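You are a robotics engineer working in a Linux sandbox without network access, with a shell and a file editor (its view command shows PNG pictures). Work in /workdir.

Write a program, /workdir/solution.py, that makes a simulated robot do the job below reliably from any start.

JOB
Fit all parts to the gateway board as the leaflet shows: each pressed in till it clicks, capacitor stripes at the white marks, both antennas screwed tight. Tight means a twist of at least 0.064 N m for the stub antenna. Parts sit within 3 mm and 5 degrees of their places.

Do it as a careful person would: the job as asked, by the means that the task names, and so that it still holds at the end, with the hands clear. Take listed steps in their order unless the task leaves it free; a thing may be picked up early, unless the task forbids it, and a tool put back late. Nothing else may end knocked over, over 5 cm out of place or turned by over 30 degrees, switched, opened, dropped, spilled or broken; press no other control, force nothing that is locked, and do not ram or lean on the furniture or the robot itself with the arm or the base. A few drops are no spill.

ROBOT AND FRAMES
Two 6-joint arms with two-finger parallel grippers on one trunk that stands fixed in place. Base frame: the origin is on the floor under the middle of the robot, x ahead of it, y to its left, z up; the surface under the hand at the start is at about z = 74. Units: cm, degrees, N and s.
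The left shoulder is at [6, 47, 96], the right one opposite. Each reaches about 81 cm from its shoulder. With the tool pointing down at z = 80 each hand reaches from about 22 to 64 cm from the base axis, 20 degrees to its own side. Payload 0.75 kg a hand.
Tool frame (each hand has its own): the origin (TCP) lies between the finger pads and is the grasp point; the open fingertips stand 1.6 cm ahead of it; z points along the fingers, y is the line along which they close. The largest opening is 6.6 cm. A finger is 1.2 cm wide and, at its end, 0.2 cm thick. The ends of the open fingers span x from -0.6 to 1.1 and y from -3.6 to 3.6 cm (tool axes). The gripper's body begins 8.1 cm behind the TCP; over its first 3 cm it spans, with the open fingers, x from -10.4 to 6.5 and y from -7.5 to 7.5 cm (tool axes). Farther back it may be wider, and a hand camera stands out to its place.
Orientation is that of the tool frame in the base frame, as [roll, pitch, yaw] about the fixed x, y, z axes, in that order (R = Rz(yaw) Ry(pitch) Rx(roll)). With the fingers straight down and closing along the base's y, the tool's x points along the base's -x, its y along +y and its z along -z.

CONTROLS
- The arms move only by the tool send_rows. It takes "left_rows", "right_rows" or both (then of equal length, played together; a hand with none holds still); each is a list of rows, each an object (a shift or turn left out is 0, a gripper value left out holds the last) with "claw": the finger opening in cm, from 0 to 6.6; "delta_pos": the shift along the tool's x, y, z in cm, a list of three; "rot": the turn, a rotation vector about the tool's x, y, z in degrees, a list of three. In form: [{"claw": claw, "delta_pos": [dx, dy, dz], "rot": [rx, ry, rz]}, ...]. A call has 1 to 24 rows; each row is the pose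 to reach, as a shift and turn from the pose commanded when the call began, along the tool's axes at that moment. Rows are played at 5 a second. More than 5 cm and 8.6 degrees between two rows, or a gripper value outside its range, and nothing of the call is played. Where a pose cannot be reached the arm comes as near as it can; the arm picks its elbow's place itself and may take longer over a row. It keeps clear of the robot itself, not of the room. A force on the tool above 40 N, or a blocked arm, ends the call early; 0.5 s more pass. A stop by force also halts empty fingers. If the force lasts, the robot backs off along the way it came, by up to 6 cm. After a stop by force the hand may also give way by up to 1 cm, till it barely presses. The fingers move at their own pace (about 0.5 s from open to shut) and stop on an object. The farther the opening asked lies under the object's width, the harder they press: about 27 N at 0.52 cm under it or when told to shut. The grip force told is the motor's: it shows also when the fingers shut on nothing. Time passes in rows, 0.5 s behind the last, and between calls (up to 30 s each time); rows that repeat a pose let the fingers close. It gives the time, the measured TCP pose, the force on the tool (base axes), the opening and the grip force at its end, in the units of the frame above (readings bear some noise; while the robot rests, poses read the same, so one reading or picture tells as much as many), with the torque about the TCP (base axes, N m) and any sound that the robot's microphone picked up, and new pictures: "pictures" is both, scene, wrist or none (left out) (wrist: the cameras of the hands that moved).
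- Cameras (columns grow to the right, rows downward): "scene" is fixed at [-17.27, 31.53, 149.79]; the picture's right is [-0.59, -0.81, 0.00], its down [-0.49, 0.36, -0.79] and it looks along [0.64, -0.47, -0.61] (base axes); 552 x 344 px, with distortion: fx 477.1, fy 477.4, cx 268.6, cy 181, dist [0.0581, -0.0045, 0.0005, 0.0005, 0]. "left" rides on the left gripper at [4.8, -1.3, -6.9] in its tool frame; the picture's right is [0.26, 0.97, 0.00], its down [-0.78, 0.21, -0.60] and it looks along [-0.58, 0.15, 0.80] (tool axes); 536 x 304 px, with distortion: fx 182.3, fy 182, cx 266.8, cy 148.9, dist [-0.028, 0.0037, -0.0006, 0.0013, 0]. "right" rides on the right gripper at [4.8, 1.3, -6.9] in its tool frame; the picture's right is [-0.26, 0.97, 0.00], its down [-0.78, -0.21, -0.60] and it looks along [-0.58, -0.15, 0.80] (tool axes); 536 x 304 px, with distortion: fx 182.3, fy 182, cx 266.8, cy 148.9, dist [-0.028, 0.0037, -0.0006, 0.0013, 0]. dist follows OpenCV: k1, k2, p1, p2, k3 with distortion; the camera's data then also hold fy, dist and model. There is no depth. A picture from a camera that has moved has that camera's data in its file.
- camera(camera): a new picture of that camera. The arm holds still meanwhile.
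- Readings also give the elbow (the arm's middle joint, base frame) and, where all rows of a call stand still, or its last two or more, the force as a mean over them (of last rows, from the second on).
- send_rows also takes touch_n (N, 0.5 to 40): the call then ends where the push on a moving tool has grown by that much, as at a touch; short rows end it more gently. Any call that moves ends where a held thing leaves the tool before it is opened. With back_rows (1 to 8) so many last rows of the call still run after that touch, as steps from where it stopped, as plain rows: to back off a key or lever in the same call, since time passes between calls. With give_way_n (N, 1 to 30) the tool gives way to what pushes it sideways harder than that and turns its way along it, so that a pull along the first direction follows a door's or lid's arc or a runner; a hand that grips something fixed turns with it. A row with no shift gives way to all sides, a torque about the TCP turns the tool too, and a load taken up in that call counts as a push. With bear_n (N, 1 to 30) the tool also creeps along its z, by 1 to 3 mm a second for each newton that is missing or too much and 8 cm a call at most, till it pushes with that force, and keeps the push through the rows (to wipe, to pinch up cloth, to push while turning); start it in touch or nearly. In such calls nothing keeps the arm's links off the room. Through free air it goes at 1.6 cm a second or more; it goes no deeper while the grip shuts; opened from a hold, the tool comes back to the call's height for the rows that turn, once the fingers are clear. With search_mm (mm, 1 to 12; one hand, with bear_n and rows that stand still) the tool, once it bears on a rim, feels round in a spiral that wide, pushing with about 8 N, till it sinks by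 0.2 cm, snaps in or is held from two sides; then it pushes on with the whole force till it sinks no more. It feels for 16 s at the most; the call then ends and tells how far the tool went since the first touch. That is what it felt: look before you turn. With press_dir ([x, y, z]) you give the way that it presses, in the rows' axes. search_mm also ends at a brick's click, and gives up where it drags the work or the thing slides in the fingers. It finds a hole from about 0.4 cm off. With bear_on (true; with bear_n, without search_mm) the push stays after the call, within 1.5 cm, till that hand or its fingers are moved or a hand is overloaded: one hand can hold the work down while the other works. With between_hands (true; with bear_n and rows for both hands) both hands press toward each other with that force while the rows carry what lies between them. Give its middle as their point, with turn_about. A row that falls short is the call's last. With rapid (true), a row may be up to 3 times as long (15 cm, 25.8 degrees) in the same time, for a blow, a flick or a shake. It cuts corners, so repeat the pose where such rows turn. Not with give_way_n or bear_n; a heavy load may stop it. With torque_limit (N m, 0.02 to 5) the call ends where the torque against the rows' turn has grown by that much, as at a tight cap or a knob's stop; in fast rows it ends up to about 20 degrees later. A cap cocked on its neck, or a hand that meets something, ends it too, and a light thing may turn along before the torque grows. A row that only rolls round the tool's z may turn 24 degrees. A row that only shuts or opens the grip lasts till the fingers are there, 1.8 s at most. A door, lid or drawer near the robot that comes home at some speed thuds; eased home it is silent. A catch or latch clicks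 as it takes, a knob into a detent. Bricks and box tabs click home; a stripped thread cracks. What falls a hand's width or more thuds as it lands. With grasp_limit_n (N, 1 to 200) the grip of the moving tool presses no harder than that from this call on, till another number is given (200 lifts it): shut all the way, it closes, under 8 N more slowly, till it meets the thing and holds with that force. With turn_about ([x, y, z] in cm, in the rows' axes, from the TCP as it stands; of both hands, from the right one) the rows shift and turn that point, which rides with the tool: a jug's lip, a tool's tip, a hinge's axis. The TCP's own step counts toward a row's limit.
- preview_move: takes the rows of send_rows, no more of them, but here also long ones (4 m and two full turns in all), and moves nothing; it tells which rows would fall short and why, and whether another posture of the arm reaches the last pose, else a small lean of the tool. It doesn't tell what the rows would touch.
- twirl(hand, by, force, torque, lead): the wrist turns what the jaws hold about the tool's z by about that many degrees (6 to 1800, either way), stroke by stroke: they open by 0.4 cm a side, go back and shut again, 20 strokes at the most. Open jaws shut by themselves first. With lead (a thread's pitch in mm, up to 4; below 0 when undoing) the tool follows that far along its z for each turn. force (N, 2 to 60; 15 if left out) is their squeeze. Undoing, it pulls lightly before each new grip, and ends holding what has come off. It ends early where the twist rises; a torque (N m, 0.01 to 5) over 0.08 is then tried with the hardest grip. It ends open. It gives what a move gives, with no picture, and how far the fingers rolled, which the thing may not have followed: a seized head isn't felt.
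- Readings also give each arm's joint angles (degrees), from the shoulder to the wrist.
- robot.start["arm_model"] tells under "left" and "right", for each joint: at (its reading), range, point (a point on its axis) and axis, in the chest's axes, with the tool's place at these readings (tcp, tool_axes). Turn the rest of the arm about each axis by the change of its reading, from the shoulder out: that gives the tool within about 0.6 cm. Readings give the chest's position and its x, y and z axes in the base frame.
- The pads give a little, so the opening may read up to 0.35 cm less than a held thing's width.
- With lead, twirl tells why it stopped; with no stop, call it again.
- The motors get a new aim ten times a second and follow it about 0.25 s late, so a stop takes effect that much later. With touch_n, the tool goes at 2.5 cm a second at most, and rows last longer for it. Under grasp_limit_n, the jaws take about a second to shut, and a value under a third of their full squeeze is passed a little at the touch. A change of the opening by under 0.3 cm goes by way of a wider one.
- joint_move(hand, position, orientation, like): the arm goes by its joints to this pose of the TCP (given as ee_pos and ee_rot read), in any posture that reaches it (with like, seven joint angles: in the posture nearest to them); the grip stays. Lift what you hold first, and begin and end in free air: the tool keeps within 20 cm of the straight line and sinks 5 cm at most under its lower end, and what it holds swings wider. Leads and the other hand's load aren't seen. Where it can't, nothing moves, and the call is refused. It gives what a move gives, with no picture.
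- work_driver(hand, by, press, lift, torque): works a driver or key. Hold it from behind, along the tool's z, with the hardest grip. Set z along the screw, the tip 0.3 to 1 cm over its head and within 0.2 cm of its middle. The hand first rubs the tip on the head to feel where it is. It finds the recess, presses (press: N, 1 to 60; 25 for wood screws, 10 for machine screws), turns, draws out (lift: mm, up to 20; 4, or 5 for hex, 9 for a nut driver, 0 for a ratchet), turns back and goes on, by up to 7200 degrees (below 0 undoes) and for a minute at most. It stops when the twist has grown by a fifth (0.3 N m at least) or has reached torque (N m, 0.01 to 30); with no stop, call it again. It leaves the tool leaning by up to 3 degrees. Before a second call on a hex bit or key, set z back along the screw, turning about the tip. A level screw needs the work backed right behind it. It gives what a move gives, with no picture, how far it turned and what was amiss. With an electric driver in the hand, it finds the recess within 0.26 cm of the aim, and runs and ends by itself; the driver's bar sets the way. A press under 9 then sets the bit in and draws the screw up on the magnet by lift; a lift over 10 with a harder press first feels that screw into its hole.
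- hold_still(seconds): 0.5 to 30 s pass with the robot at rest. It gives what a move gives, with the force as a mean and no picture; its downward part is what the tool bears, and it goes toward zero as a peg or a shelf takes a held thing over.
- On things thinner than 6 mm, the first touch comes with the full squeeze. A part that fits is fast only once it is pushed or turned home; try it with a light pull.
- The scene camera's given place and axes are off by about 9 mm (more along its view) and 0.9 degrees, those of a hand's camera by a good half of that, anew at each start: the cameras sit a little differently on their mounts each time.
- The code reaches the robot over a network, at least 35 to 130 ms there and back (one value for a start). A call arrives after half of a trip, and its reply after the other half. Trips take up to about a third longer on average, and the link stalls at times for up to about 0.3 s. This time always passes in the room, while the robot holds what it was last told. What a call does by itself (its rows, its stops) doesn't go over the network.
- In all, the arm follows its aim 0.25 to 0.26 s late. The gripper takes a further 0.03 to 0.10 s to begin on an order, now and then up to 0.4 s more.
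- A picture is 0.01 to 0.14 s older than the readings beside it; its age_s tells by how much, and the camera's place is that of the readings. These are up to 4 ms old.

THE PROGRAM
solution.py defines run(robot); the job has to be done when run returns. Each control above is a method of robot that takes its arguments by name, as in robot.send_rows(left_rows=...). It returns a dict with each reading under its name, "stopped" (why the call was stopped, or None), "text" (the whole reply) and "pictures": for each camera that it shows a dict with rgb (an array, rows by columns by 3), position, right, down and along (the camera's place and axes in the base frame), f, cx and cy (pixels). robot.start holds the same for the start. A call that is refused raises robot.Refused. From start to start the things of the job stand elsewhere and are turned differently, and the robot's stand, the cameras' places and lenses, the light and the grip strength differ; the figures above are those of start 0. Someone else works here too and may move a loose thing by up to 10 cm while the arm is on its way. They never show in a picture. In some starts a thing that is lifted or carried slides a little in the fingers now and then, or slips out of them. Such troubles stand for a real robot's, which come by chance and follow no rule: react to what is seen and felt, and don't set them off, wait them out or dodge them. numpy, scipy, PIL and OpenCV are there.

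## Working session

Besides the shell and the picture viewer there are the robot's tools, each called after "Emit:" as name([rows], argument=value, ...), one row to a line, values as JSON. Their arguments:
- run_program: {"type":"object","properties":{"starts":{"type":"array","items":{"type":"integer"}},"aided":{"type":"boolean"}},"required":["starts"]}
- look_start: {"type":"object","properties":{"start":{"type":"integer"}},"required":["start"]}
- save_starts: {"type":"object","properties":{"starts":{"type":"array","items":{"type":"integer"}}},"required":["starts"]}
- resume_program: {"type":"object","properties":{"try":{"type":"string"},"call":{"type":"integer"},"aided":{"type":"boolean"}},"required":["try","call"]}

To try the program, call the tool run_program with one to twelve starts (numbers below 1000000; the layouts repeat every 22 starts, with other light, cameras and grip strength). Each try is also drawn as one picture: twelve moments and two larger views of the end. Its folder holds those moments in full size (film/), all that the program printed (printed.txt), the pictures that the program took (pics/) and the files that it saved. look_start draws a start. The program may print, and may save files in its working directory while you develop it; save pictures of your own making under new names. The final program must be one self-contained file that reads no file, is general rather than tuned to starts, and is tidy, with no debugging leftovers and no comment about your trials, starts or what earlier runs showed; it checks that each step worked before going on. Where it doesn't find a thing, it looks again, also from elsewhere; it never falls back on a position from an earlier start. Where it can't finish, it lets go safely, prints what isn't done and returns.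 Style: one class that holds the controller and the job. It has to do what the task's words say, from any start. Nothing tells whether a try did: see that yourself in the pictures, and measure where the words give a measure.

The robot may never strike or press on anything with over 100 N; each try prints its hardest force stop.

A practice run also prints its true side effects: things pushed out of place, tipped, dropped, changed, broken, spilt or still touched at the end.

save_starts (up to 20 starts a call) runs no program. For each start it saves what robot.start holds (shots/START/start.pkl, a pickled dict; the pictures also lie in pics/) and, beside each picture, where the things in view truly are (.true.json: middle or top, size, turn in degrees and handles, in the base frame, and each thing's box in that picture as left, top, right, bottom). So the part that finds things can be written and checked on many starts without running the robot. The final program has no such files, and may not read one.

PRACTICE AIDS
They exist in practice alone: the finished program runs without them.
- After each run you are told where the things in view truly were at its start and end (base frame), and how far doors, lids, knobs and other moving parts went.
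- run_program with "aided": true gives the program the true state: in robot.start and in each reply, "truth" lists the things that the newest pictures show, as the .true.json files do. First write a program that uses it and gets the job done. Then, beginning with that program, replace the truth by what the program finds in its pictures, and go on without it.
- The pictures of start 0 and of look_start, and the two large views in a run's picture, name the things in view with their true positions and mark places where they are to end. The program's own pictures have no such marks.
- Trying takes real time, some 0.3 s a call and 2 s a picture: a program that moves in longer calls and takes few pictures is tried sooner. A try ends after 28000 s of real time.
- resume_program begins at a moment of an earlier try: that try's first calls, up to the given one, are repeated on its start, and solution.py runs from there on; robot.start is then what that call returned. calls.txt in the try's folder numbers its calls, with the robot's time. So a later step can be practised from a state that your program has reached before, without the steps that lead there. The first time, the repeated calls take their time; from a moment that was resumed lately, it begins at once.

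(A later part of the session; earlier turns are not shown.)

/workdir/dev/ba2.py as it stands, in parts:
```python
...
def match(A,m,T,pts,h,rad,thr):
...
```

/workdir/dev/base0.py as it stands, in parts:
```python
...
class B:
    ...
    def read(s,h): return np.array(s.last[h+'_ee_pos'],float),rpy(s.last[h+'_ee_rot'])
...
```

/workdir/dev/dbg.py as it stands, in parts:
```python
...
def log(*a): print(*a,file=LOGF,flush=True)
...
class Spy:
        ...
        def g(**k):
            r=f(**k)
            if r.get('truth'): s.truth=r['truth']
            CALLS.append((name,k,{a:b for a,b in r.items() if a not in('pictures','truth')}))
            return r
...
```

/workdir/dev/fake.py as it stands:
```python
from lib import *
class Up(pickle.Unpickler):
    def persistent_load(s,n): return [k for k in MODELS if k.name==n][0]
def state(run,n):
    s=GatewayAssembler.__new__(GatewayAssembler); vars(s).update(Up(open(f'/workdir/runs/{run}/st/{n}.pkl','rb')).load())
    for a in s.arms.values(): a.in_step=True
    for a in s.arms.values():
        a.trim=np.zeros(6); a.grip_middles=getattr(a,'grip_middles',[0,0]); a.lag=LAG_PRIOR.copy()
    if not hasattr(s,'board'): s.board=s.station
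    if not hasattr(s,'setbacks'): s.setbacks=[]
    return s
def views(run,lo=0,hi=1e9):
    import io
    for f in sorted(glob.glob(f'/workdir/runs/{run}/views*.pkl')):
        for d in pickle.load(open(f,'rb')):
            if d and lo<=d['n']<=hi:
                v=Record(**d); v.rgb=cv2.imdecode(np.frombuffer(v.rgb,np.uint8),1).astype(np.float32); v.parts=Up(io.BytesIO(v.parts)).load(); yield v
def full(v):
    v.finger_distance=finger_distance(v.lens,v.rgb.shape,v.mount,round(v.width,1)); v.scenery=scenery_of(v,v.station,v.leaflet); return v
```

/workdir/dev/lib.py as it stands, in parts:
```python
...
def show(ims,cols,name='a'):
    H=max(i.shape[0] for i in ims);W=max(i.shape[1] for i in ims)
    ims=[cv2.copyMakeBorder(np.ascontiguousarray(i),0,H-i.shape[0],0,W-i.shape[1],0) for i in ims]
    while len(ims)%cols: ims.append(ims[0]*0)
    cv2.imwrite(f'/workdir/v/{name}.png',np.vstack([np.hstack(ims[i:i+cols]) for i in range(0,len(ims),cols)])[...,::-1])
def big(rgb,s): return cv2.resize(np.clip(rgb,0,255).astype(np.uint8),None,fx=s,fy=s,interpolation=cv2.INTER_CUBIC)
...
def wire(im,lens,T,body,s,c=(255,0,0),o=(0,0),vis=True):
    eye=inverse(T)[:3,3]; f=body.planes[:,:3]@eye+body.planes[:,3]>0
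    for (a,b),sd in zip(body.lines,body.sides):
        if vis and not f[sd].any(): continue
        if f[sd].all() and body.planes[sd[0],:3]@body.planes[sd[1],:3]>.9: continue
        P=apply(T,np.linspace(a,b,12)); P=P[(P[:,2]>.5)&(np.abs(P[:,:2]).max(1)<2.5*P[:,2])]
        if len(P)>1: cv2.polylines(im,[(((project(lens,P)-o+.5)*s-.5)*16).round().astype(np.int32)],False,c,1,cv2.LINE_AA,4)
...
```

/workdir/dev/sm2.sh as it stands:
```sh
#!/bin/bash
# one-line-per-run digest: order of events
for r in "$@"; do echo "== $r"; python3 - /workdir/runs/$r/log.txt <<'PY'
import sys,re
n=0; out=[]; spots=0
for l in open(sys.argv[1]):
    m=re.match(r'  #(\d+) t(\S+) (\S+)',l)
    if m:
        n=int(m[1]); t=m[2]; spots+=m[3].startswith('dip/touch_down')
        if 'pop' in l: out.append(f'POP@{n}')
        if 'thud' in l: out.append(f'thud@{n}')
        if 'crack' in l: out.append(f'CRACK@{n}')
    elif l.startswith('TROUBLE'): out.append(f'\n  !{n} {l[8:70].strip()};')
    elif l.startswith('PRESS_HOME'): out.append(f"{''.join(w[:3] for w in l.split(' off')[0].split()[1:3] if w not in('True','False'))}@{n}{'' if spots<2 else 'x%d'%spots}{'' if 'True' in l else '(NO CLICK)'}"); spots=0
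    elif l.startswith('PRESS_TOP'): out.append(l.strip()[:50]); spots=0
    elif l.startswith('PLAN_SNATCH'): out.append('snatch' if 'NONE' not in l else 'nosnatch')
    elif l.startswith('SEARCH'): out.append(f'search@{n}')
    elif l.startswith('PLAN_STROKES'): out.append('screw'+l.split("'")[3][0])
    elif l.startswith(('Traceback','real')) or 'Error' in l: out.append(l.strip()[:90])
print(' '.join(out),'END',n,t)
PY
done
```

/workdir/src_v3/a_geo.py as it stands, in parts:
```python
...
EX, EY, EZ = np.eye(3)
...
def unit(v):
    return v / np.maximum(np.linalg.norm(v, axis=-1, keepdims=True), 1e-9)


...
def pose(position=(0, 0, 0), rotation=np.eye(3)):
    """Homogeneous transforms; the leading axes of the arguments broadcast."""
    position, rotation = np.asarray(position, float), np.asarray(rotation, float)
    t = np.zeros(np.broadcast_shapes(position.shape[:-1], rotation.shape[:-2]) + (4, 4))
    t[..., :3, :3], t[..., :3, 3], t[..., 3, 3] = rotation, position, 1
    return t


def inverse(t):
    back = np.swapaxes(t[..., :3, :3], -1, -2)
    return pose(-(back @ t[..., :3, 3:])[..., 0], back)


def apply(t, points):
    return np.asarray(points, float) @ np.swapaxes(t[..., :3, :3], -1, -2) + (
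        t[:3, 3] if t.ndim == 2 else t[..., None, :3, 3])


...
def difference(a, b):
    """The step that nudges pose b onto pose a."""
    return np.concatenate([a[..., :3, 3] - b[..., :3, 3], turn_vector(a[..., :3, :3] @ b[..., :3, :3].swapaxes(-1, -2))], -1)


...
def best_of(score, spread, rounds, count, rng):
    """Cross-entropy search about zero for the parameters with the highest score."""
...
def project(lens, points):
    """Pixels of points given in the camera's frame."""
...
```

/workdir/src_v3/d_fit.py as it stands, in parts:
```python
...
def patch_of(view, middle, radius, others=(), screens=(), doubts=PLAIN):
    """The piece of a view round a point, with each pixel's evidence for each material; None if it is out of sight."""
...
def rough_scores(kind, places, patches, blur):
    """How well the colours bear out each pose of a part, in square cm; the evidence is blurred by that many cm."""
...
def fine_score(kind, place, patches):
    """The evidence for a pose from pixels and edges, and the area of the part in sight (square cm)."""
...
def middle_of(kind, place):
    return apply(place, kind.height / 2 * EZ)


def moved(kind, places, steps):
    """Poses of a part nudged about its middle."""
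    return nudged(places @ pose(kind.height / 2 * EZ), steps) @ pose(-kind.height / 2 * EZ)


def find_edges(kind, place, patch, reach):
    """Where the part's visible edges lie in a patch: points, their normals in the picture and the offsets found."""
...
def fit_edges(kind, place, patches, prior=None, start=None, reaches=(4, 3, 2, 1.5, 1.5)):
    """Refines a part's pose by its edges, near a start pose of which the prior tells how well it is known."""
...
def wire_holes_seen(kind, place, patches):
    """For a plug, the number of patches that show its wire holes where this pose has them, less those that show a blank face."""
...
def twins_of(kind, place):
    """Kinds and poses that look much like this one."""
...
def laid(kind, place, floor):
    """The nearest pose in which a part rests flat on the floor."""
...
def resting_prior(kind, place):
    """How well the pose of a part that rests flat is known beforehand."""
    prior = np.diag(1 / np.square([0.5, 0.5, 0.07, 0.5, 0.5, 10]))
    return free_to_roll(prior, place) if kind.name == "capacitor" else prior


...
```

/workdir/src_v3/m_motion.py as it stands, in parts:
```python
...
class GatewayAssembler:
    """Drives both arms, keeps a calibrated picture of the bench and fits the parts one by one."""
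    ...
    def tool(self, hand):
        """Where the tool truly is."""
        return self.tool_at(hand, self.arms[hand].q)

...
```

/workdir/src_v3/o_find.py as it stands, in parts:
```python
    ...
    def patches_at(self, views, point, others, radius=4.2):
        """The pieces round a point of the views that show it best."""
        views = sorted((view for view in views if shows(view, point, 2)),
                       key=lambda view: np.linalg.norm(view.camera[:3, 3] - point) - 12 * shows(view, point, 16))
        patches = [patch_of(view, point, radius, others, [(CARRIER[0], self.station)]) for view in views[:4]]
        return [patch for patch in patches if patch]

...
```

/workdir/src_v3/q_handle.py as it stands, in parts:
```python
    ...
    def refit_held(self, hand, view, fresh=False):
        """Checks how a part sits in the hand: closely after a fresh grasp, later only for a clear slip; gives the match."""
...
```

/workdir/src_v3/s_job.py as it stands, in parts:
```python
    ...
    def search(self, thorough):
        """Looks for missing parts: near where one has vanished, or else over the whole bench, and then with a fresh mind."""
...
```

View /workdir/v/a.png

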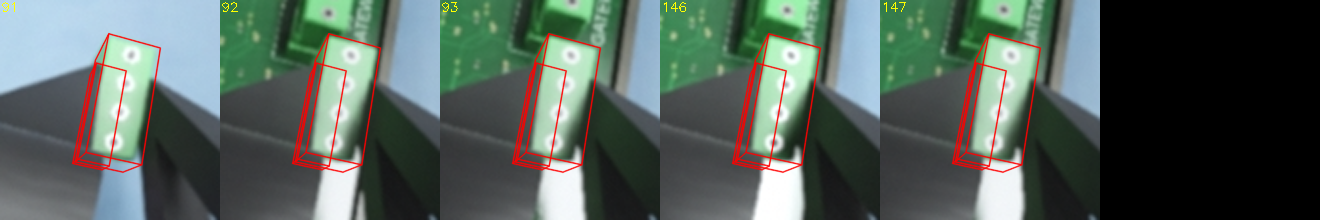

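View /workdir/v/b.png

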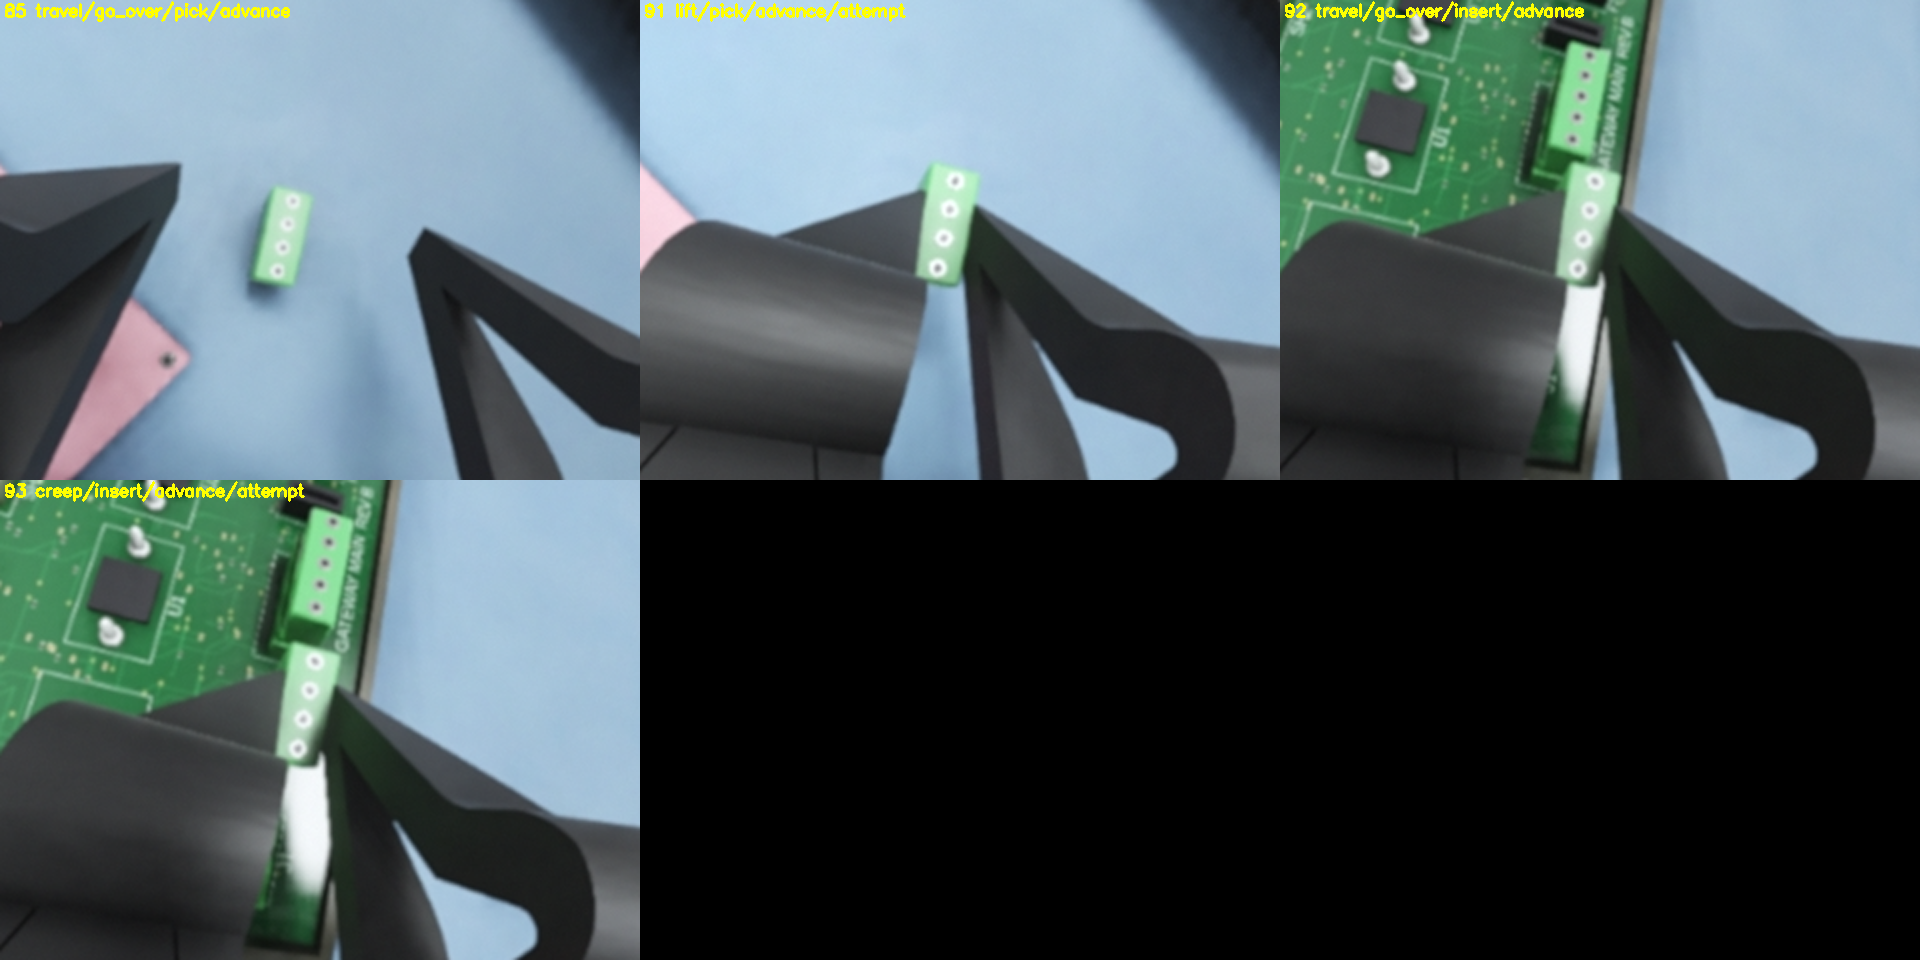

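```bash
cd /workdir/dev; cat t79.py; grep -h "^REFIT" ../runs/02[1-5]_*/log.txt | awk '{gsub(/[\[\]]/," "); d=sqrt($3*$3+$4*$4+$5*$5); if(d>0.2) print}' | head -60; grep -h "^REFIT" ../runs/02[1-5]_*/log.txt | wc -l
```

```text
from fake import *
np.set_printoptions(precision=2,suppress=True,linewidth=200)
import sys
s=GatewayAssembler.__new__(GatewayAssembler); s.rng=np.random.default_rng(0); n=0; GM={}
for run in sys.argv[1:]:
    cur=None
    for v in views(run,0,400 if '021' in run else 999):
        h=[p for p in v.parts if p.state=='held']
        if not h: continue
        p=h[0]; full(v); fresh='lift/pick' in v.tag; L=pose(p.kind.height/2*EZ)
        if fresh: cur=p
        if cur is None: continue
        s.arms={v.hand:Record(held=cur,grip_middles=GM.setdefault((run,v.hand),[0,0]))}; b=cur.in_hand; m=s.refit_held(v.hand,v,fresh); d=difference(cur.in_hand@L,b@L); n+=1
        if (not fresh and np.abs(d).max()>1e-6) or np.abs(d[:3]).max()>.2 or np.abs(d[3:]).max()>5 or (fresh and (m<.2 or 0<getattr(cur,'stripe',0)<.55)): print(run[4:],v.n,p.kind.name[:9],'fresh' if fresh else '',p.flat,d.round(2),'m%.1f'%m,round(getattr(cur,'stripe',0),2))
print(n,{k:(np.median(g).round(2),np.std(g).round(2)) for k,g in GM.items()})
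REFIT 0.02  -0.14  0.01  0.18  0.05 -7.14  0.08  
REFIT 0.97  -0.04  0.01 -0.24  0.05 -2.57 -0.02  
REFIT 1.04  -0.11 -0.03  0.24 -0.11  2.14  0.13  
REFIT 1.03  -0.17 -0.    0.21 -0.11 -0.56  0.08  
REFIT 0.27   0.05  0.1  -0.2  -0.02  3.03 -0.07  
REFIT 0.26   0.05  0.1  -0.21 -0.25  2.99  0.2   
REFIT 0.26   0.04  0.1  -0.19 -0.14  2.57  0.09  
REFIT 0.70  -0.07 -0.01  0.25  0.14  2.66  0.02  
REFIT 0.93  -0.14  0.01  0.18  0.04  2.95 -0.11  
REFIT 0.35   0.18  0.03 -0.26  0.22  0.2  -0.11  
REFIT 1.05  -0.   -0.03  0.2   0.1  -0.5  -0.18  
REFIT 1.19  -0.05 -0.02  0.21 -0.14 -0.24  0.05  
REFIT -0.73  -0.21  0.02  0.01  0.06  0.76 -0.22  
REFIT 0.64  -0.11 -0.02  0.17  0.04 -0.21 -0.04  
REFIT 1.05  -0.05 -0.04  0.32 -0.09  5.07  0.06  
REFIT 1.06   0.01  0.    0.21 -0.03 -3.11  0.01  
REFIT 1.08   0.01  0.04  0.24  0.06 -3.25 -0.08  
REFIT 1.05  -0.14  0.07  0.13 -0.28 -0.22 -0.08  
REFIT 1.38  -0.16 -0.05  0.22 -0.06 -4.    0.04  
REFIT 1.02  -0.09 -0.    0.2  -0.04 -0.39 -0.05  
REFIT 0.91  -0.06  0.06  0.22  0.08  1.58  0.2   
REFIT 0.40   0.05  0.04 -0.21  0.17 -2.02  0.03  
REFIT 0.99  -0.21 -0.    0.05 -0.01 -2.43 -0.17  
REFIT 0.70    -0.61   -0.01    0.02   -1.04 -148.02  -99.12  0.48596726440285337
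REFIT 1.27   0.01  0.02  0.26 -0.09 -3.49  0.14  
REFIT 0.67   -0.1    0.    -0.21 -17.18  -0.52  17.01  0.6591234105508856
REFIT 1.15   0.17  0.03 -0.6   0.06 -6.94  0.05  
REFIT 0.73   0.18  0.03  0.25  8.69 -1.61 -8.27  0.7430936300816743
REFIT 0.22  -0.16  0.   -0.13  0.    1.   -0.    
REFIT 1.05  -0.5  -0.    0.75  0.01 -4.47  0.02  
REFIT 0.98   0.83 -0.    0.71 -1.38 35.5   2.72  0.6481668829082978
REFIT 1.08   0.29  0.   -0.09 -0.    3.68  0.    
1178
```

```bash
cd /workdir/dev; cat > t94.py <<'E'
from fake import *
import sys
np.set_printoptions(precision=2,suppress=True,linewidth=200)
run,n=sys.argv[1],int(sys.argv[2]); rng=np.random.default_rng(0)
v=full(next(views(run,n,n))); part=[p for p in v.parts if p.state=='held'][0]
kind, place, axes = part.kind, v.tool @ part.in_hand, np.kron(np.eye(2), v.tool[:3, :3])
patches, free = [patch_of(v, middle_of(kind, place), 3.6, doubts=["green"])], axes[:, [0, 2, 4]].T
def fitted(start, shift, swing):
    prior = axes @ np.diag(1 / np.square([shift, 0.07, shift, 0.2, swing, 0.2])) @ axes.T
    return fit_edges(kind, start, patches, prior)[0]
def merit(steps):
    return rough_scores(kind, moved(kind, place, steps @ free), patches, 0.06) - np.square(steps / (2, 2, 50)).sum(1)
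C=[place,fitted(place,.06,.5),fitted(place,.15,1),fitted(place,.15,3)]+[fitted(moved(kind, place, best_of(merit, np.array([0.3, 0.3, 8]), 5, 100, rng)[0] @ free), 0.15, 3) for _ in range(2)]
T=[]; L0=pose(kind.height/2*EZ)
for c in C:
    e=find_edges(kind,c,patches[0],1.5)
    print(difference(inverse(v.tool)@c@L0,part.in_hand@L0),np.round(fine_score(kind,c,patches),2),'edge',round((e.weights*e.strength*np.exp(-e.errors**2/2)).sum()/e.weights.sum(),2),len(e.weights))
    L=inverse(v.camera)@c; cc=project(v.lens,middle_of(kind,inverse(v.camera)@place)).astype(int); o=np.maximum(cc-45,0)
    t=big(v.rgb[o[1]:o[1]+90,o[0]:o[0]+90],4)
    for b in kind.pieces: wire(t,v.lens,L,b,4,o=o)
    T.append(t)
show(T,3)
E
python t94.py 024_start7 91
```

```text
[-0. -0. -0.  0.  0. -0.] [2.94 3.75] edge 0.21 52
[ 0.03  0.16 -0.01  0.05  0.12  0.01] [4.65 3.8 ] edge 0.51 54
[ 0.05  0.15 -0.03  0.06  0.62  0.  ] [4.7  3.83] edge 0.52 53
[ 0.08  0.15 -0.02  0.06  2.01 -0.  ] [4.79 3.85] edge 0.54 53
[ 0.08  0.1  -0.4   0.01 -5.99  0.03] [4.51 3.91] edge 0.48 54
[ 0.11  0.1  -0.38  0.03 -4.28  0.02] [4.53 3.95] edge 0.48 54
```

View /workdir/v/a.png

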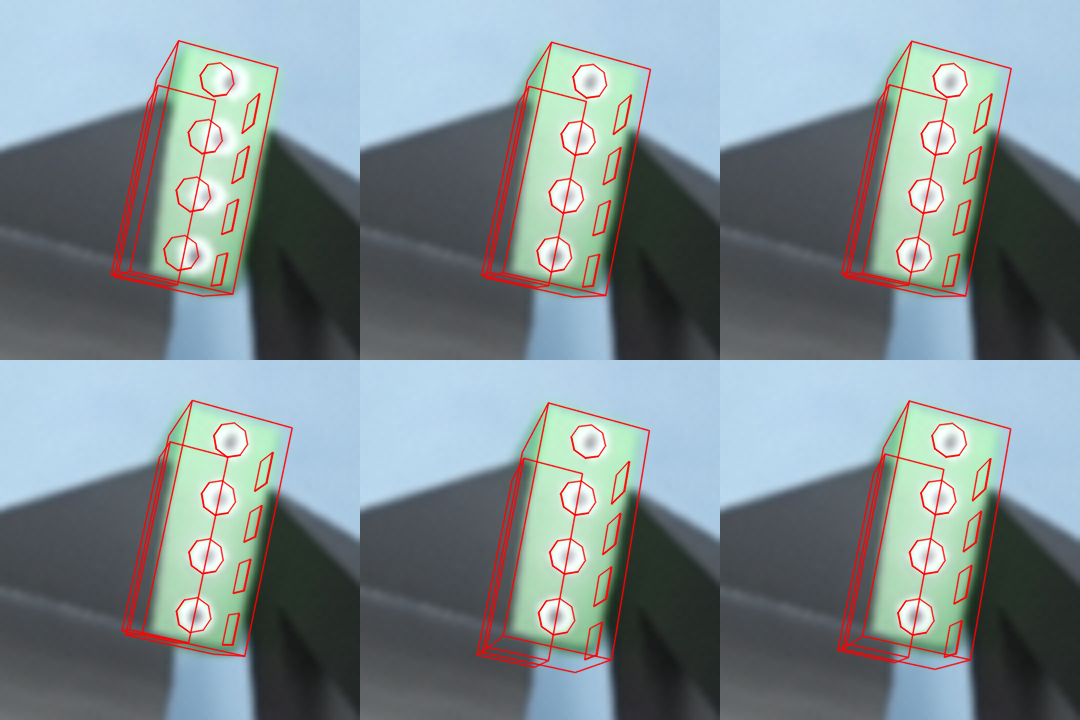

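```bash
cd /workdir/dev; cat > t95.py <<'E'
from fake import *
import sys
np.set_printoptions(precision=2,suppress=True,linewidth=200)
run='024_start7'; V=[full(v) for v in views(run,82,85)]
s=state(run,83); p=[p for p in s.parts if p.kind.name=='4-way plug' ][0]
print(p.place, np.degrees(np.arctan2(p.place[1,0],p.place[0,0])))
for v in V:
    for t in v.truth or []:
        if '4' in str(t.get('name'))and 'plug' in str(t.get('name')): print(v.n,t)
T=[]
mid=middle_of(p.kind,p.place)
for v in V:
    print(v.n,unit(v.camera[:3,3]-mid)@p.place[:3,:3])
    cc=project(v.lens,apply(inverse(v.camera),mid)).astype(int); o=np.maximum(cc-35,0)
    T.append(big(v.rgb[o[1]:o[1]+70,o[0]:o[0]+70],5))
P=s.patches_at(V[:2],mid,[])
for k,pl in twins_of(p.kind,p.place)[:4]:
    pl=laid(k,pl,74); pl=fit_edges(k,pl,P,resting_prior(k,pl))[0]
    print(pl[:3,0],pl[:3,2],np.round(fine_score(k,pl,P),2),wire_holes_seen(k,pl,P))
show(T,3)
E
python t95.py; cat t82.py
```

```text
[[ 0.55  0.83 -0.   35.  ]
 [-0.83  0.55 -0.   24.12]
 [-0.    0.    1.   73.91]
 [ 0.    0.    0.    1.  ]] -56.3719680836424
82 [-0.45 -0.14  0.88]
83 [-0.24  0.65  0.72]
85 [0.14 0.17 0.98]
[ 0.55 -0.83 -0.  ] [-0. -0.  1.] [15.4  13.72] 1.0450613094490457
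[ 0.56 -0.83  0.  ] [ 0. -0. -1.] [ 9.91 14.88] 0.7598215591366413
[-0.58  0.82 -0.  ] [ 0.  0. -1.] [ 7.38 13.27] 0.0
[-0.57  0.82  0.  ] [-0. -0.  1.] [12.21 15.11] 0.0
from fake import *
np.set_printoptions(precision=1,suppress=True,linewidth=200)
import sys
for run in sys.argv[1:]:
    s=GatewayAssembler.__new__(GatewayAssembler); V=[v for v in views(run,0,760) if 'examine' in v.tag]
    for a,b in zip(V,V[1:]):
        if b.n-a.n>1 or b.n>560 and 'start0' in run: continue
        s.station,s.leaflet=b.station,b.leaflet; tgt=[p for p in b.parts if p.state=='loose' and not p.examined and 'plug' in p.kind.name and shows(full(b),middle_of(p.kind,p.place),12) and np.linalg.norm(p.place[:3,3]-b.camera[:3,3])<17]
        if not tgt: continue
        full(a); res=[]
        for hole in ((-1,.7),):
            SPOTS['hole']=hole; s.rng=np.random.default_rng(0); s.vacated=[]; s.parts=[p for p in b.parts if all(p is not t for t in tgt)]
            res.append(' '.join(f'{p.kind.name[0]} {middle_of(p.kind,p.place)} x{p.place[:3,0]} z{p.place[:3,2]} m{p.match:.2f}' for p in s.perceive([a,b]) if 'plug' in p.kind.name))
        print(run[4:],b.n,res[0],flush=True)
```

View /workdir/v/a.png

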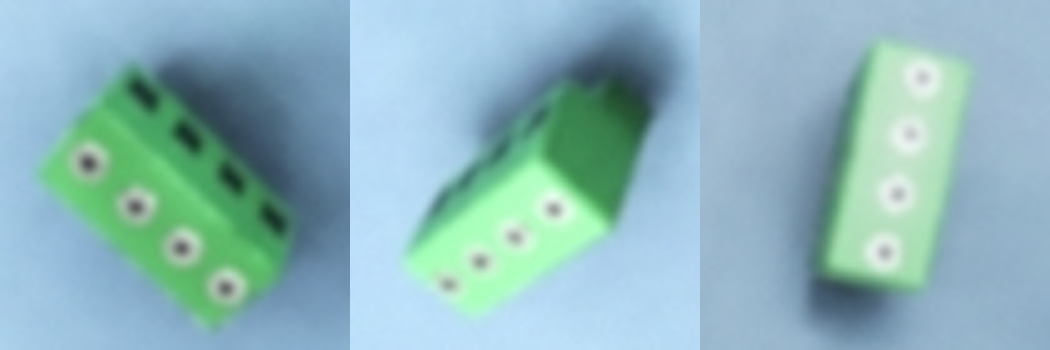

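```bash
cd /workdir/dev; cat > t96.py <<'E'
from fake import *
np.set_printoptions(precision=2,suppress=True,linewidth=200)
import sys
s=GatewayAssembler.__new__(GatewayAssembler); s.rng=np.random.default_rng(0)
for run in sys.argv[1:]:
    out={'left':[],'right':[]}
    for v in views(run):
        h=[p for p in v.parts if p.state=='held']
        if not h or 'lift/pick' not in v.tag: continue
        p=h[0]; full(v); g=[0,0]
        s.arms={v.hand:Record(held=p,grip_middles=g)}; m=s.refit_held(v.hand,v,True)
        if len(g)>2: out[v.hand].append('%s%+.0f'%(p.kind.name[:3],100*g[2]))
    for h in out: print(run[4:],h[0],' '.join(out[h]))
E
python t96.py 024_start3 024_start4 024_start7 024_start9 025_start0 025_start12 025_start2 025_start5 021_start0 021_start12 021_start2 021_start5
```

```text
start3 l 4-w+0
start3 r 3-w-1 4-w+2 cap+2 cap+1 cap+1 cap+2
start4 l 4-w-6
start4 r 5-w+7 5-w-4 3-w-1 4-w+2 cap+2
start7 l 4-w+16 4-w+15
start7 r 5-w+4 5-w+6 3-w+2 cap+3 cap+5 cap+5 cap+5
start9 l 
start9 r 5-w+0 3-w-2 4-w-0 cap-0 cap-0 cap+2 pur-0 ora+0 ora-1 ant-2
start0 l 
start0 r sma+4 lon-0 hea-1 red-2 5-w-2 3-w+10 4-w+1 4-w-2 rel-0 rel-5 rel-1 rel+0 rel-0 rel-0 rel+5 rel+4 rel+1 rel+3 rel-1 rel+4 rel+2 rel+1
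start12 l blu+1 4-w+3 rel+3
start12 r lon-2 med+0 hea-2 hea-1 red-3 red-3 red-2 red+6 blu-1 3-w-0 5-w-1 rel+1 rel-1 rel-0 cap-0 cap+3 cap+0 cap+2 cap+1 cap+0 cap-0 cap+1
start2 l med+6 rel+2
start2 r lon-0 med-1 sma-0 hea+0 hea-0 blu-0 red-2 5-w+10 3-w-0 4-w-4 rel+1 rel-0 rel+2 cap+0 cap+1 cap+2 cap-0 cap-0 cap+0 cap+2
start5 l 
start5 r lon+3 med+1 hea+4 hea+3 hea+4 hea+2 hea+2 hea+2 hea+0 hea-0 hea+0 hea+1
start0 l 
start0 r sma-1 lon+1 hea+0 red+6 blu-2 3-w+10 4-w+6 5-w-0 4-w+1 4-w+2 4-w+1 4-w-1 4-w+0 4-w-0 4-w+1 4-w+1 4-w+2 4-w+1 4-w+0 5-w-1 5-w-0 5-w+0 5-w+1 5-w+1 5-w+1 5-w+1 rel+2 rel+4 rel+1 rel+3 rel-0 rel+2 rel-1 rel+1 rel+1
start12 l med+3 blu+1 4-w+2 rel+3
start12 r med-0 lon-1 hea-1 hea-2 blu+0 red-6 3-w-1 5-w-1 5-w+2 rel+2 rel+4 rel+1 rel-6 rel+1 rel+1 rel-6 rel-5 rel+1 rel-3
start2 l med+8 rel+1 rel+4
start2 r med-1 lon+2 sma-1 hea-1 hea-1 blu-4 red-1 5-w+9 4-w-6 3-w+3 4-w-7 3-w+1 4-w+11 5-w-3 5-w+1 3-w+0 3-w+2 4-w-0 4-w-4 4-w+2 rel+1 rel+2 rel+1 cap-1 cap+0 cap+0 cap-2 cap+1 cap-1 cap+0 cap+1
start5 l rel+0 cap+2
start5 r lon+3 med+2 hea+2 hea+3 blu+2 blu+2 blu-6 blu+1 blu-1 blu-0 blu-0 blu+1 blu+5 blu+2 blu+3 blu-3 blu-1 blu-1 blu-5 blu+10 blu+2 blu+5 blu+2 blu+4 3-w+1 5-w+3 4-w+1 rel+0 rel+4 rel+1 cap+2 cap-2 cap+3
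```

```bash
cd /workdir/dev; cat t92.py t93.py; ./sm2.sh 025_start0 025_start12 025_start2 025_start5 024_start3 024_start4 024_start7 024_start9 | cut -c1-400
```

```text
# presence evidence: colour match and edge support, for present and absent parts
from fake import *
import sys,collections
np.set_printoptions(precision=2,suppress=True,linewidth=200)
R=collections.defaultdict(list); rng=np.random.default_rng(0)
def ev(kind,place,v,others,doubts,fit=True):
    m=middle_of(kind,place)
    if not shows(v,m,10) or np.linalg.norm(v.camera[:3,3]-m)>19: return None
    p=patch_of(v,m,3.2,others,[(CARRIER[0],v.station)] if m[2]<76.6 else [],doubts)
    if not p: return None
    if fit: place=fit_edges(kind,place,[p],np.diag(1/np.square([.12,.12,.08,1,1,2])),reaches=(3,2))[0]
    sc,most=fine_score(kind,place,[p]); e=find_edges(kind,place,p,1.5)
    if most<kind.area/2 or e.weights.sum()<8: return None
    return sc/most,(e.weights*e.strength*np.exp(-e.errors**2/2)).sum()/e.weights.sum(),v.n
for run,hi in [('025_start0',750),('025_start2',515),('025_start12',700),('025_start5',208),('024_start3',900),('024_start9',900),('024_start4',900),('024_start7',900)]:
    for v in views(run,40,hi):
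        tag=v.tag
        if not('go_over/pick' in tag or 'let_go/insert' in tag): continue
        full(v); loose=[p for p in v.parts if p.state!='held']
        if 'pick' in tag:
            tip=apply(v.tool,FINGERTIP); p=min(loose,key=lambda p:np.linalg.norm(middle_of(p.kind,p.place)-tip)); o=[q for q in loose if q is not p]
            r=ev(p.kind,p.place,v,o,PLAIN); R['mat',p.kind.name.split()[-1],1]+=[(*r,run)] if r else []
            a=rng.uniform(0,360); r=ev(p.kind,shifted(p.place,about(EZ,a)@(4.5*EX)),v,loose,PLAIN); R['mat',p.kind.name.split()[-1],0]+=[(*r,run)] if r else []
        else:
            for k in MODELS:
                for so in k.sockets:
                    p=[p for p in loose if p.state=='seated' and p.socket==so]; seat=v.station@pose(k.seat+(*SOCKETS[so][0],0))
                    r=ev(k,seat,v,[q for q in loose if not p or q is not p[0]],['green']); R['board',k.name.split()[-1],len(p)]+=[(*r,run)] if r else []
pickle.dump(dict(R),open('R92.pkl','wb'))
for k in sorted(R):
    if R[k]: A=np.array([r[:2] for r in R[k]]); print(k,len(A),'colour',np.percentile(A[:,0],[0,10,50,90,100]),'edge',np.percentile(A[:,1],[0,10,50,90,100]))
from fake import *
np.set_printoptions(precision=2,suppress=True,linewidth=200)
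import sys
R=[]
for run,hi in [('025_start0',750),('025_start2',600),('025_start12',800),('025_start5',220),('024_start3',900),('024_start9',900),('024_start4',900),('024_start7',900),('021_start0',900),('021_start5',900),('021_start2',900)]:
    s=GatewayAssembler.__new__(GatewayAssembler); s.rng=np.random.default_rng(0); out=[]
    for v in views(run,40,hi):
        if 'let_go/insert' in v.tag or 'creep/insert' in v.tag:
            full(v); s.parts=v.parts; s.board=s.station=v.station; s.arms={v.hand:Record(held=None)}
            for p in s.parts:
                if p.state=='held': p.place=v.tool@p.in_hand
                if p.state=='seated': p.place=pose(apply(v.station,p.kind.seat+(*SOCKETS[p.socket][0],0)),p.place[:3,:3])
            c=inverse(v.station)@v.camera; P=apply(inverse(v.station),apply(v.tool,FINGERTIP)); P[2]=0; row=[run,v.n,'let_go' in v.tag]
            for sp in [(.08,)*3+(.2,)*3,(.15,)*3+(.3,)*3,(.25,.25,.1,.3,.3,.5)]:
                f=measure_board(v,c,sp,s.board_blockers(),s.rng); row.append((f.found,f.tried,apply(c@inverse(f.camera),P)-P))
            R.append(row)
pickle.dump(R,open('R93.pkl','wb'))
for lg in (False,True):
  for k in range(3):
    A=np.array([[r[3+k][0],r[3+k][0]/max(r[3+k][1],1),np.linalg.norm(r[3+k][2][:2])] for r in R if r[2]==lg and r[0][:3]!='021'])
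    good=(A[:,0]>=30)&(A[:,1]>.55); print(lg,k,len(A),'good',good.sum(),'shift good',np.percentile(A[good,2],[50,75,90,97,100]),'bad',np.percentile(A[~good,2],[50,75,90,100]) if (~good).any() else '')
for run in dict.fromkeys(r[0] for r in R):
    print(run,' '.join(f"{r[1]}:{r[5][0]}/{r[5][1]}({r[5][2][0]:.2f},{r[5][2][1]:.2f})" for r in R if r[0]==run and r[2]))
== 025_start0
smacan@67 loncan@110 medcan@159(NO CLICK) medcan@176(NO CLICK) medcan@191(NO CLICK) 
  !208 the right arm was stopped: stopped in row 2 (right hand): the; 
  !214 the medium can has been moved; search@225 search@228 search@233 search@237 search@242 search@245 search@248 search@279 search@282 search@286 search@331 search@340 search@346 search@352 search@389 search@430 heasin@455x2 heasin@479 
  !509 the red fuse does not sit in the hand as planned; snatch blufus@558 redfus@585 5-wplu@607 3-wplu@633 snatch 4-wplu@674 rel@701 rel@748x3 rel@774(NO CLICK) rel@789(NO CLICK) 
  !806 the right arm was stopped: stopped in row 1 (right hand): the; 
  !812 the relay has been moved; rel@845x2(NO CLICK) 
  !847 the right hand cannot reach its goal; rel@879(NO CLICK) rel@893(NO CLICK) rel@906(NO CLICK) 
  !908 the relay does not go into K3; rel@939(NO CLICK) rel@952(NO CLICK) rel@965(NO CLICK) 
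  !967 the relay does not go into K3; rel@997(NO CLICK) rel@1009(NO CLICK) rel@1021(NO CLICK) 
  !1023 the relay does not go into K3; rel@1051(NO CLICK) rel@1064(NO CLICK) rel@1077(NO CLICK) 
  !1079 the relay does not go into K3; rel@1109(NO CLICK) rel@1121(NO CLICK) rel@1134(NO CLICK) 
  !1136 the relay does not go into K3; rel@1164(NO CLICK) rel@1177(NO CLICK) rel@1189(NO CLICK) 
  !1191 the relay does not go into K3; rel@1220(NO CLICK) rel@1233(NO CLICK) rel@1245(NO CLICK) 
  !1247 the relay does not go into K3; rel@1275(NO CLICK) rel@1288(NO CLICK) rel@1301(NO CLICK) 
  !1303 the relay does not go into K3; rel@1332(NO CLICK) rel@1345(NO CLICK) rel@1357(NO CLICK) 
  !1359 the relay does not go into K3; rel@1386(NO CLICK) rel@1399(NO CLICK) rel@1412(NO CLICK) 
  !1414 the relay does not go into K3; rel@1442(NO CLICK) rel@1455(NO CLICK) rel@1467(NO CLICK) 
  !1469 the relay does not go into K3; real 3475.3194496631622 cpu 271.486836219 mem 308 END 1479 2705.7
== 025_start12
smacan@72 loncan@111 medcan@150 heasin@172 heasin@196 
  !221 the blue fuse has been moved; snatch 
  !268 the red fuse has been moved; search@274 
  !287 the red fuse does not sit in the hand as planned; snatch 
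  !314 the red fuse has been moved; search@319 
  !329 the red fuse does not sit in the hand as planned; snatch 
  !359 the red fuse has been moved; search@364 
  !376 the red fuse does not sit in the hand as planned; snatch 
  !405 the red fuse has been moved; search@410 search@441 search@445 
  !454 the right arm was stopped: stopped in row 13 (right hand): the; 
  !468 the red fuse does not sit in the hand as planned; search@481 search@486 blufus@510 search@518 3-wplu@543 5-wplu@567 4-wplu@593 rel@618 rel@656 rel@679 cap@764x4 
  !791 the capacitor does not sit in the hand as planned; POP@897 
  !1021 the capacitor does not go into C2; 
  !1240 the capacitor does not go into C2; 
  !1461 the capacitor does not go into C2; real 3954.2065663337708 cpu 227.044588407 mem 289 END 1469 2714.7
== 025_start2
loncan@67 medcan@107 smacan@138 heasin@159 heasin@180 blufus@226 search@242 search@248 search@250 search@255 redfus@293 5-wplu@323(NO CLICK) PRESS_TOP ('5-way plug', True, ['snap']) (0.2s) 3-wplu@359 4-wplu@388 rel@413 rel@439 rel@481 cap@561x5(NO CLICK) PRESS_TOP ('capacitor', True, ['snap']) (0.3s) 
  !797 the capacitor does not go into C2; 
  !1033 the capacitor does not go into C2; 
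  !1251 the capacitor does not go into C2; 
  !1475 the capacitor does not go into C2; 
  !1722 the capacitor does not go into C2; 
  !1944 the capacitor does not go into C2; real 5089.484087228775 cpu 233.574238116 mem 337 END 1952 2950.7
== 025_start5
loncan@66 smacan@91 search@129 search@159 medcan@181 heasin@205 POP@206 
  !209 the heat sink has been moved; 
  !401 the heat sink does not go into U1; 
  !583 the heat sink does not go into U1; 
  !775 the heat sink does not go into U1; 
  !967 the heat sink does not go into U1; 
  !1184 the heat sink does not go into U1; 
  !1404 the heat sink does not go into U1; 
  !1626 the heat sink does not go into U1; 
  !1852 the heat sink does not go into U1; 
  !2073 the heat sink does not go into U1; real 3765.801471710205 cpu 136.719296976 mem 251 END 2080 2827.5
== 024_start3
5-wplu@67 snatch 3-wplu@114 4-wplu@159 
  !205 the capacitor's stripe cannot be made out; cap@232 cap@257 orarad@295x2 purrad@343 ant@364 screwr ant@543x4 screwr END 568 1124.6
== 024_start4
snatch 5-wplu@80 3-wplu@108 4-wplu@150 cap@286x15 
  !303 the capacitor does not sit in the hand as planned; cap@374x3 orarad@400 search@411 snatch purrad@499x6 ant@523 screwr END 603 1102.4
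== 024_start7
5-wplu@78 
  !256 the 4-way plug does not go into J2; 4-wplu@285x22 3-wplu@311 cap@368 cap@429 orarad@455 purrad@520 ant@544 screwr END 621 1125.9
== 024_start9
5-wplu@68 3-wplu@93 4-wplu@122 cap@157 cap@199 purrad@224 orarad@274 ant@299(NO CLICK) screwr search@442 search@447 search@452 search@461 search@466 search@470 search@475 ant@497 screwr END 549 1116.7
```

```bash
cd /workdir/dev; cat > t97.py <<'E'
import re,glob,numpy as np,collections
R=collections.defaultdict(list)
for f in sorted(glob.glob('/workdir/runs/02[145]_*/log.txt')):
    L=open(f).read().split('\n'); seat=None; land=[]; n=0
    for l in L:
        m=re.match(r'  #(\d+) t\S+ (\S+) \S+ \[([^\]]*)\]',l)
        if m:
            n=int(m[1]); p=np.array(m[3].split(),float)
            if m[2].startswith('dip/touch_down') and seat is not None: land.append(p-seat)
        if l.startswith('SIGHT_SOCKET'):
            seat=np.array(re.search(r'seat \[([^\]]*)\]',l)[1].split(),float); fix=np.array(re.search(r'fix \[([^\]]*)\]',l)[1].split(),float); land=[]
        if l.startswith('FEEL_IN') and 'True' in l:
            off=np.array(re.search(r'off \[([^\]]*)\]',l)[1].split(),float); name=l.split(' True')[0].split()[-1]
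            cur=(f.split('/')[-2],n,len(land),np.linalg.norm(land[-1][:2]),np.linalg.norm(off[:2]))
        if l.startswith('PRESS_HOME'):
            off=np.array(re.search(r'off \[([^\]]*)\]',l)[1].split(),float)
            R[name,'True' in l].append(cur+(np.linalg.norm(off[:2]),))
for k in sorted(R):
    print(k,len(R[k]),' '.join('%d:%d/%d/%d'%(r[2],100*r[3],100*r[4],100*r[5]) for r in R[k][:28]))
E
python t97.py
```

```text
Traceback (most recent call last):
  File "/workdir/dev/t97.py", line 14, in <module>
    cur=(f.split('/')[-2],n,len(land),np.linalg.norm(land[-1][:2]),np.linalg.norm(off[:2]))
                                                     ~~~~^^^^
IndexError: list index out of range
```

```bash
cd /workdir/dev; sed -i "s/if m\[2\].startswith('dip\/touch_down')/if m[2].endswith('touch_down') or m[2]=='creep\/feel_in'/; s/np.linalg.norm(land\[-1\]\[:2\])/np.linalg.norm(land[-1][:2]) if land else .99/" t97.py; python t97.py
```

```text
('antenna', False) 1 1:8/10/7
('antenna', True) 5 1:4/8/8 4:2/7/11 1:8/4/7 1:4/10/15 1:15/5/9
('can', False) 6 0:99/8/8 0:99/4/6 2:9/9/32 1:7/24/21 1:25/25/58 1:8/18/40
('can', True) 23 0:99/10/6 0:99/5/7 0:99/14/10 0:99/11/3 1:18/10/7 0:99/6/7 0:99/6/0 0:99/2/2 0:99/5/9 0:99/8/5 0:99/12/6 0:99/1/4 1:9/1/4 1:6/6/12 1:8/6/2 1:7/7/4 1:4/8/12 1:19/6/5 1:0/9/7 1:13/13/8 1:2/8/8 1:4/5/4 1:5/8/1
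('capacitor', False) 1 5:35/37/35
('capacitor', True) 9 1:9/11/7 1:8/12/12 1:1/18/18 3:7/2/5 1:7/6/6 1:2/5/5 1:6/5/7 1:2/12/15 4:12/10/2
('card', True) 8 2:13/6/5 1:12/6/11 1:0/7/9 6:7/4/3 1:4/9/3 1:7/12/14 1:7/5/4 1:10/14/24
('fuse', True) 11 2:4/3/5 1:6/7/6 1:0/6/8 1:1/6/12 0:99/5/6 0:99/4/6 1:6/6/12 1:9/12/13 1:12/11/12 1:1/1/2 1:3/4/6
('plug', False) 26 0:99/16/18 0:99/15/11 2:13/30/34 2:17/25/15 0:99/12/8 0:99/15/19 0:99/39/94 0:99/36/102 0:99/43/107 0:99/33/110 0:99/50/119 0:99/55/104 0:99/16/16 0:99/25/25 0:99/35/22 0:99/40/33 0:99/24/29 0:99/13/10 0:99/26/25 0:99/12/38 0:99/9/15 0:99/7/32 0:99/12/10 0:99/8/36 0:99/6/5 1:3/2/2
('plug', True) 27 0:99/2/2 0:99/4/6 1:11/8/8 0:99/4/7 0:99/7/6 0:99/15/17 0:99/9/9 1:14/13/7 1:12/9/6 1:7/5/5 1:17/15/14 1:14/10/11 1:4/6/7 1:3/7/10 1:8/8/10 1:15/11/14 1:3/1/1 1:4/5/5 1:3/5/4 1:13/7/5 1:3/5/10 1:22/3/5 1:8/8/7 1:8/6/5 1:15/11/10 1:4/4/6 1:6/8/8
('relay', False) 89 0:99/14/9 0:99/11/16 0:99/28/26 0:99/38/22 0:99/22/19 0:99/16/7 0:99/23/28 0:99/30/20 0:99/17/14 0:99/23/18 0:99/30/18 0:99/8/10 0:99/31/22 4:17/38/35 3:13/43/43 1:14/40/41 0:99/22/23 0:99/23/55 1:22/47/52 5:24/36/39 0:99/23/13 0:99/26/32 0:99/26/24 0:99/25/41 0:99/25/20 0:99/50/48 0:99/54/131 0:99/44/108
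('relay', True) 14 0:99/8/9 2:8/6/6 1:12/5/8 1:13/5/9 2:7/6/5 0:99/4/2 1:14/10/9 3:28/27/29 1:4/2/3 1:10/9/12 1:10/11/7 1:10/10/13 1:13/14/5 1:4/2/2
('sink', True) 15 0:99/4/4 0:99/10/8 0:99/7/1 0:99/6/6 0:99/6/3 0:99/7/8 0:99/0/7 0:99/3/3 1:4/5/8 1:6/12/3 1:8/11/4 1:6/15/8 1:4/4/1 1:5/9/10 1:8/8/8
```

```bash
cd /workdir/runs; for d in 013_* 018_* 021_* 024_* 025_*; do [ -f $d/log.txt ] && echo $d $(stat -c '%w' $d/log.txt | cut -c12-19) $(stat -c '%y' $d/log.txt | cut -c12-19) $(grep -c '^  #' $d/log.txt) $(grep '^  #' $d/log.txt | tail -1 | awk '{print $2}') $(grep '^real' $d/log.txt | cut -c1-60); done; ls 025_start0 | head -30; nproc
```

```text
013_start0 22:09:59 17:18:14 213 t308.4 real 194.37210249900818 cpu 20.995798152
013_start1 22:09:59 17:18:16 220 t304.1 real 195.35331392288208 cpu 21.525306556
013_start14 22:09:59 17:18:06 203 t286.8 real 185.08110094070435 cpu 20.712352103
013_start2 22:09:59 17:18:19 218 t286.1 real 186.54485201835632 cpu 22.050601217
013_start7 22:09:59 17:18:11 203 t268.4 real 176.6350257396698 cpu 21.053327868
013_start9 22:09:59 17:18:25 224 t319.0 real 203.82736778259277 cpu 21.65894552
018_start0 22:11:01 19:30:46 412 t1107.7 real 1469.053926229477 cpu 150.357481245 mem 246
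018_start1 22:11:01 19:14:43 148 t323.0 real 536.9849305152893 cpu 20.322289726 mem 154
018_start2 22:11:01 19:34:57 469 t1124.7 real 1750.8692400455475 cpu 258.802261521 mem 238
018_start3 22:11:01 19:33:20 396 t1100.2 real 1651.0429737567902 cpu 354.19711699 mem 223
018_start4 22:11:01 19:32:23 494 t1113.2 real 1568.6721804141998 cpu 210.760037269 mem 247
018_start9 22:11:01 19:08:42 53 t127.2 real 172.3164083957672 cpu 15.975321361 mem 146
021_start0 22:15:21 23:33:22 1643 t2773.9 real 4680.517410516739 cpu 221.697728846 mem 275
021_start12 22:15:21 23:24:56 1433 t2766.3 real 4174.393936395645 cpu 383.680397583 mem 268
021_start2 22:15:21 23:36:09 1610 t2713.5 real 4847.305887937546 cpu 282.178589302 mem 289
021_start5 22:15:21 23:19:40 1362 t2704.1 real 3859.046565771103 cpu 219.078903874 mem 395
024_start3 00:23:01 00:51:05 567 t1124.6
024_start4 00:23:03 00:51:06 602 t1102.4
024_start7 00:23:04 00:51:05 620 t1125.9
024_start9 00:23:03 00:51:05 548 t1116.7
025_start0 01:09:59 02:07:54 1478 t2705.7 real 3475.3194496631622 cpu 271.486836219 mem 308
025_start12 01:09:59 02:15:53 1468 t2714.7 real 3954.2065663337708 cpu 227.044588407 mem 289
025_start2 01:09:58 02:34:47 1951 t2950.7 real 5089.484087228775 cpu 233.574238116 mem 337
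025_start5 01:09:58 02:12:44 2079 t2827.5 real 3765.801471710205 cpu 136.719296976 mem 251
calls.pkl
calls.txt
film
film.png
log.txt
pics
printed.txt
solution.py
st
views00.pkl
views01.pkl
views02.pkl
views03.pkl
views04.pkl
views05.pkl
views06.pkl
views07.pkl
views08.pkl
views09.pkl
views10.pkl
views11.pkl
2
```

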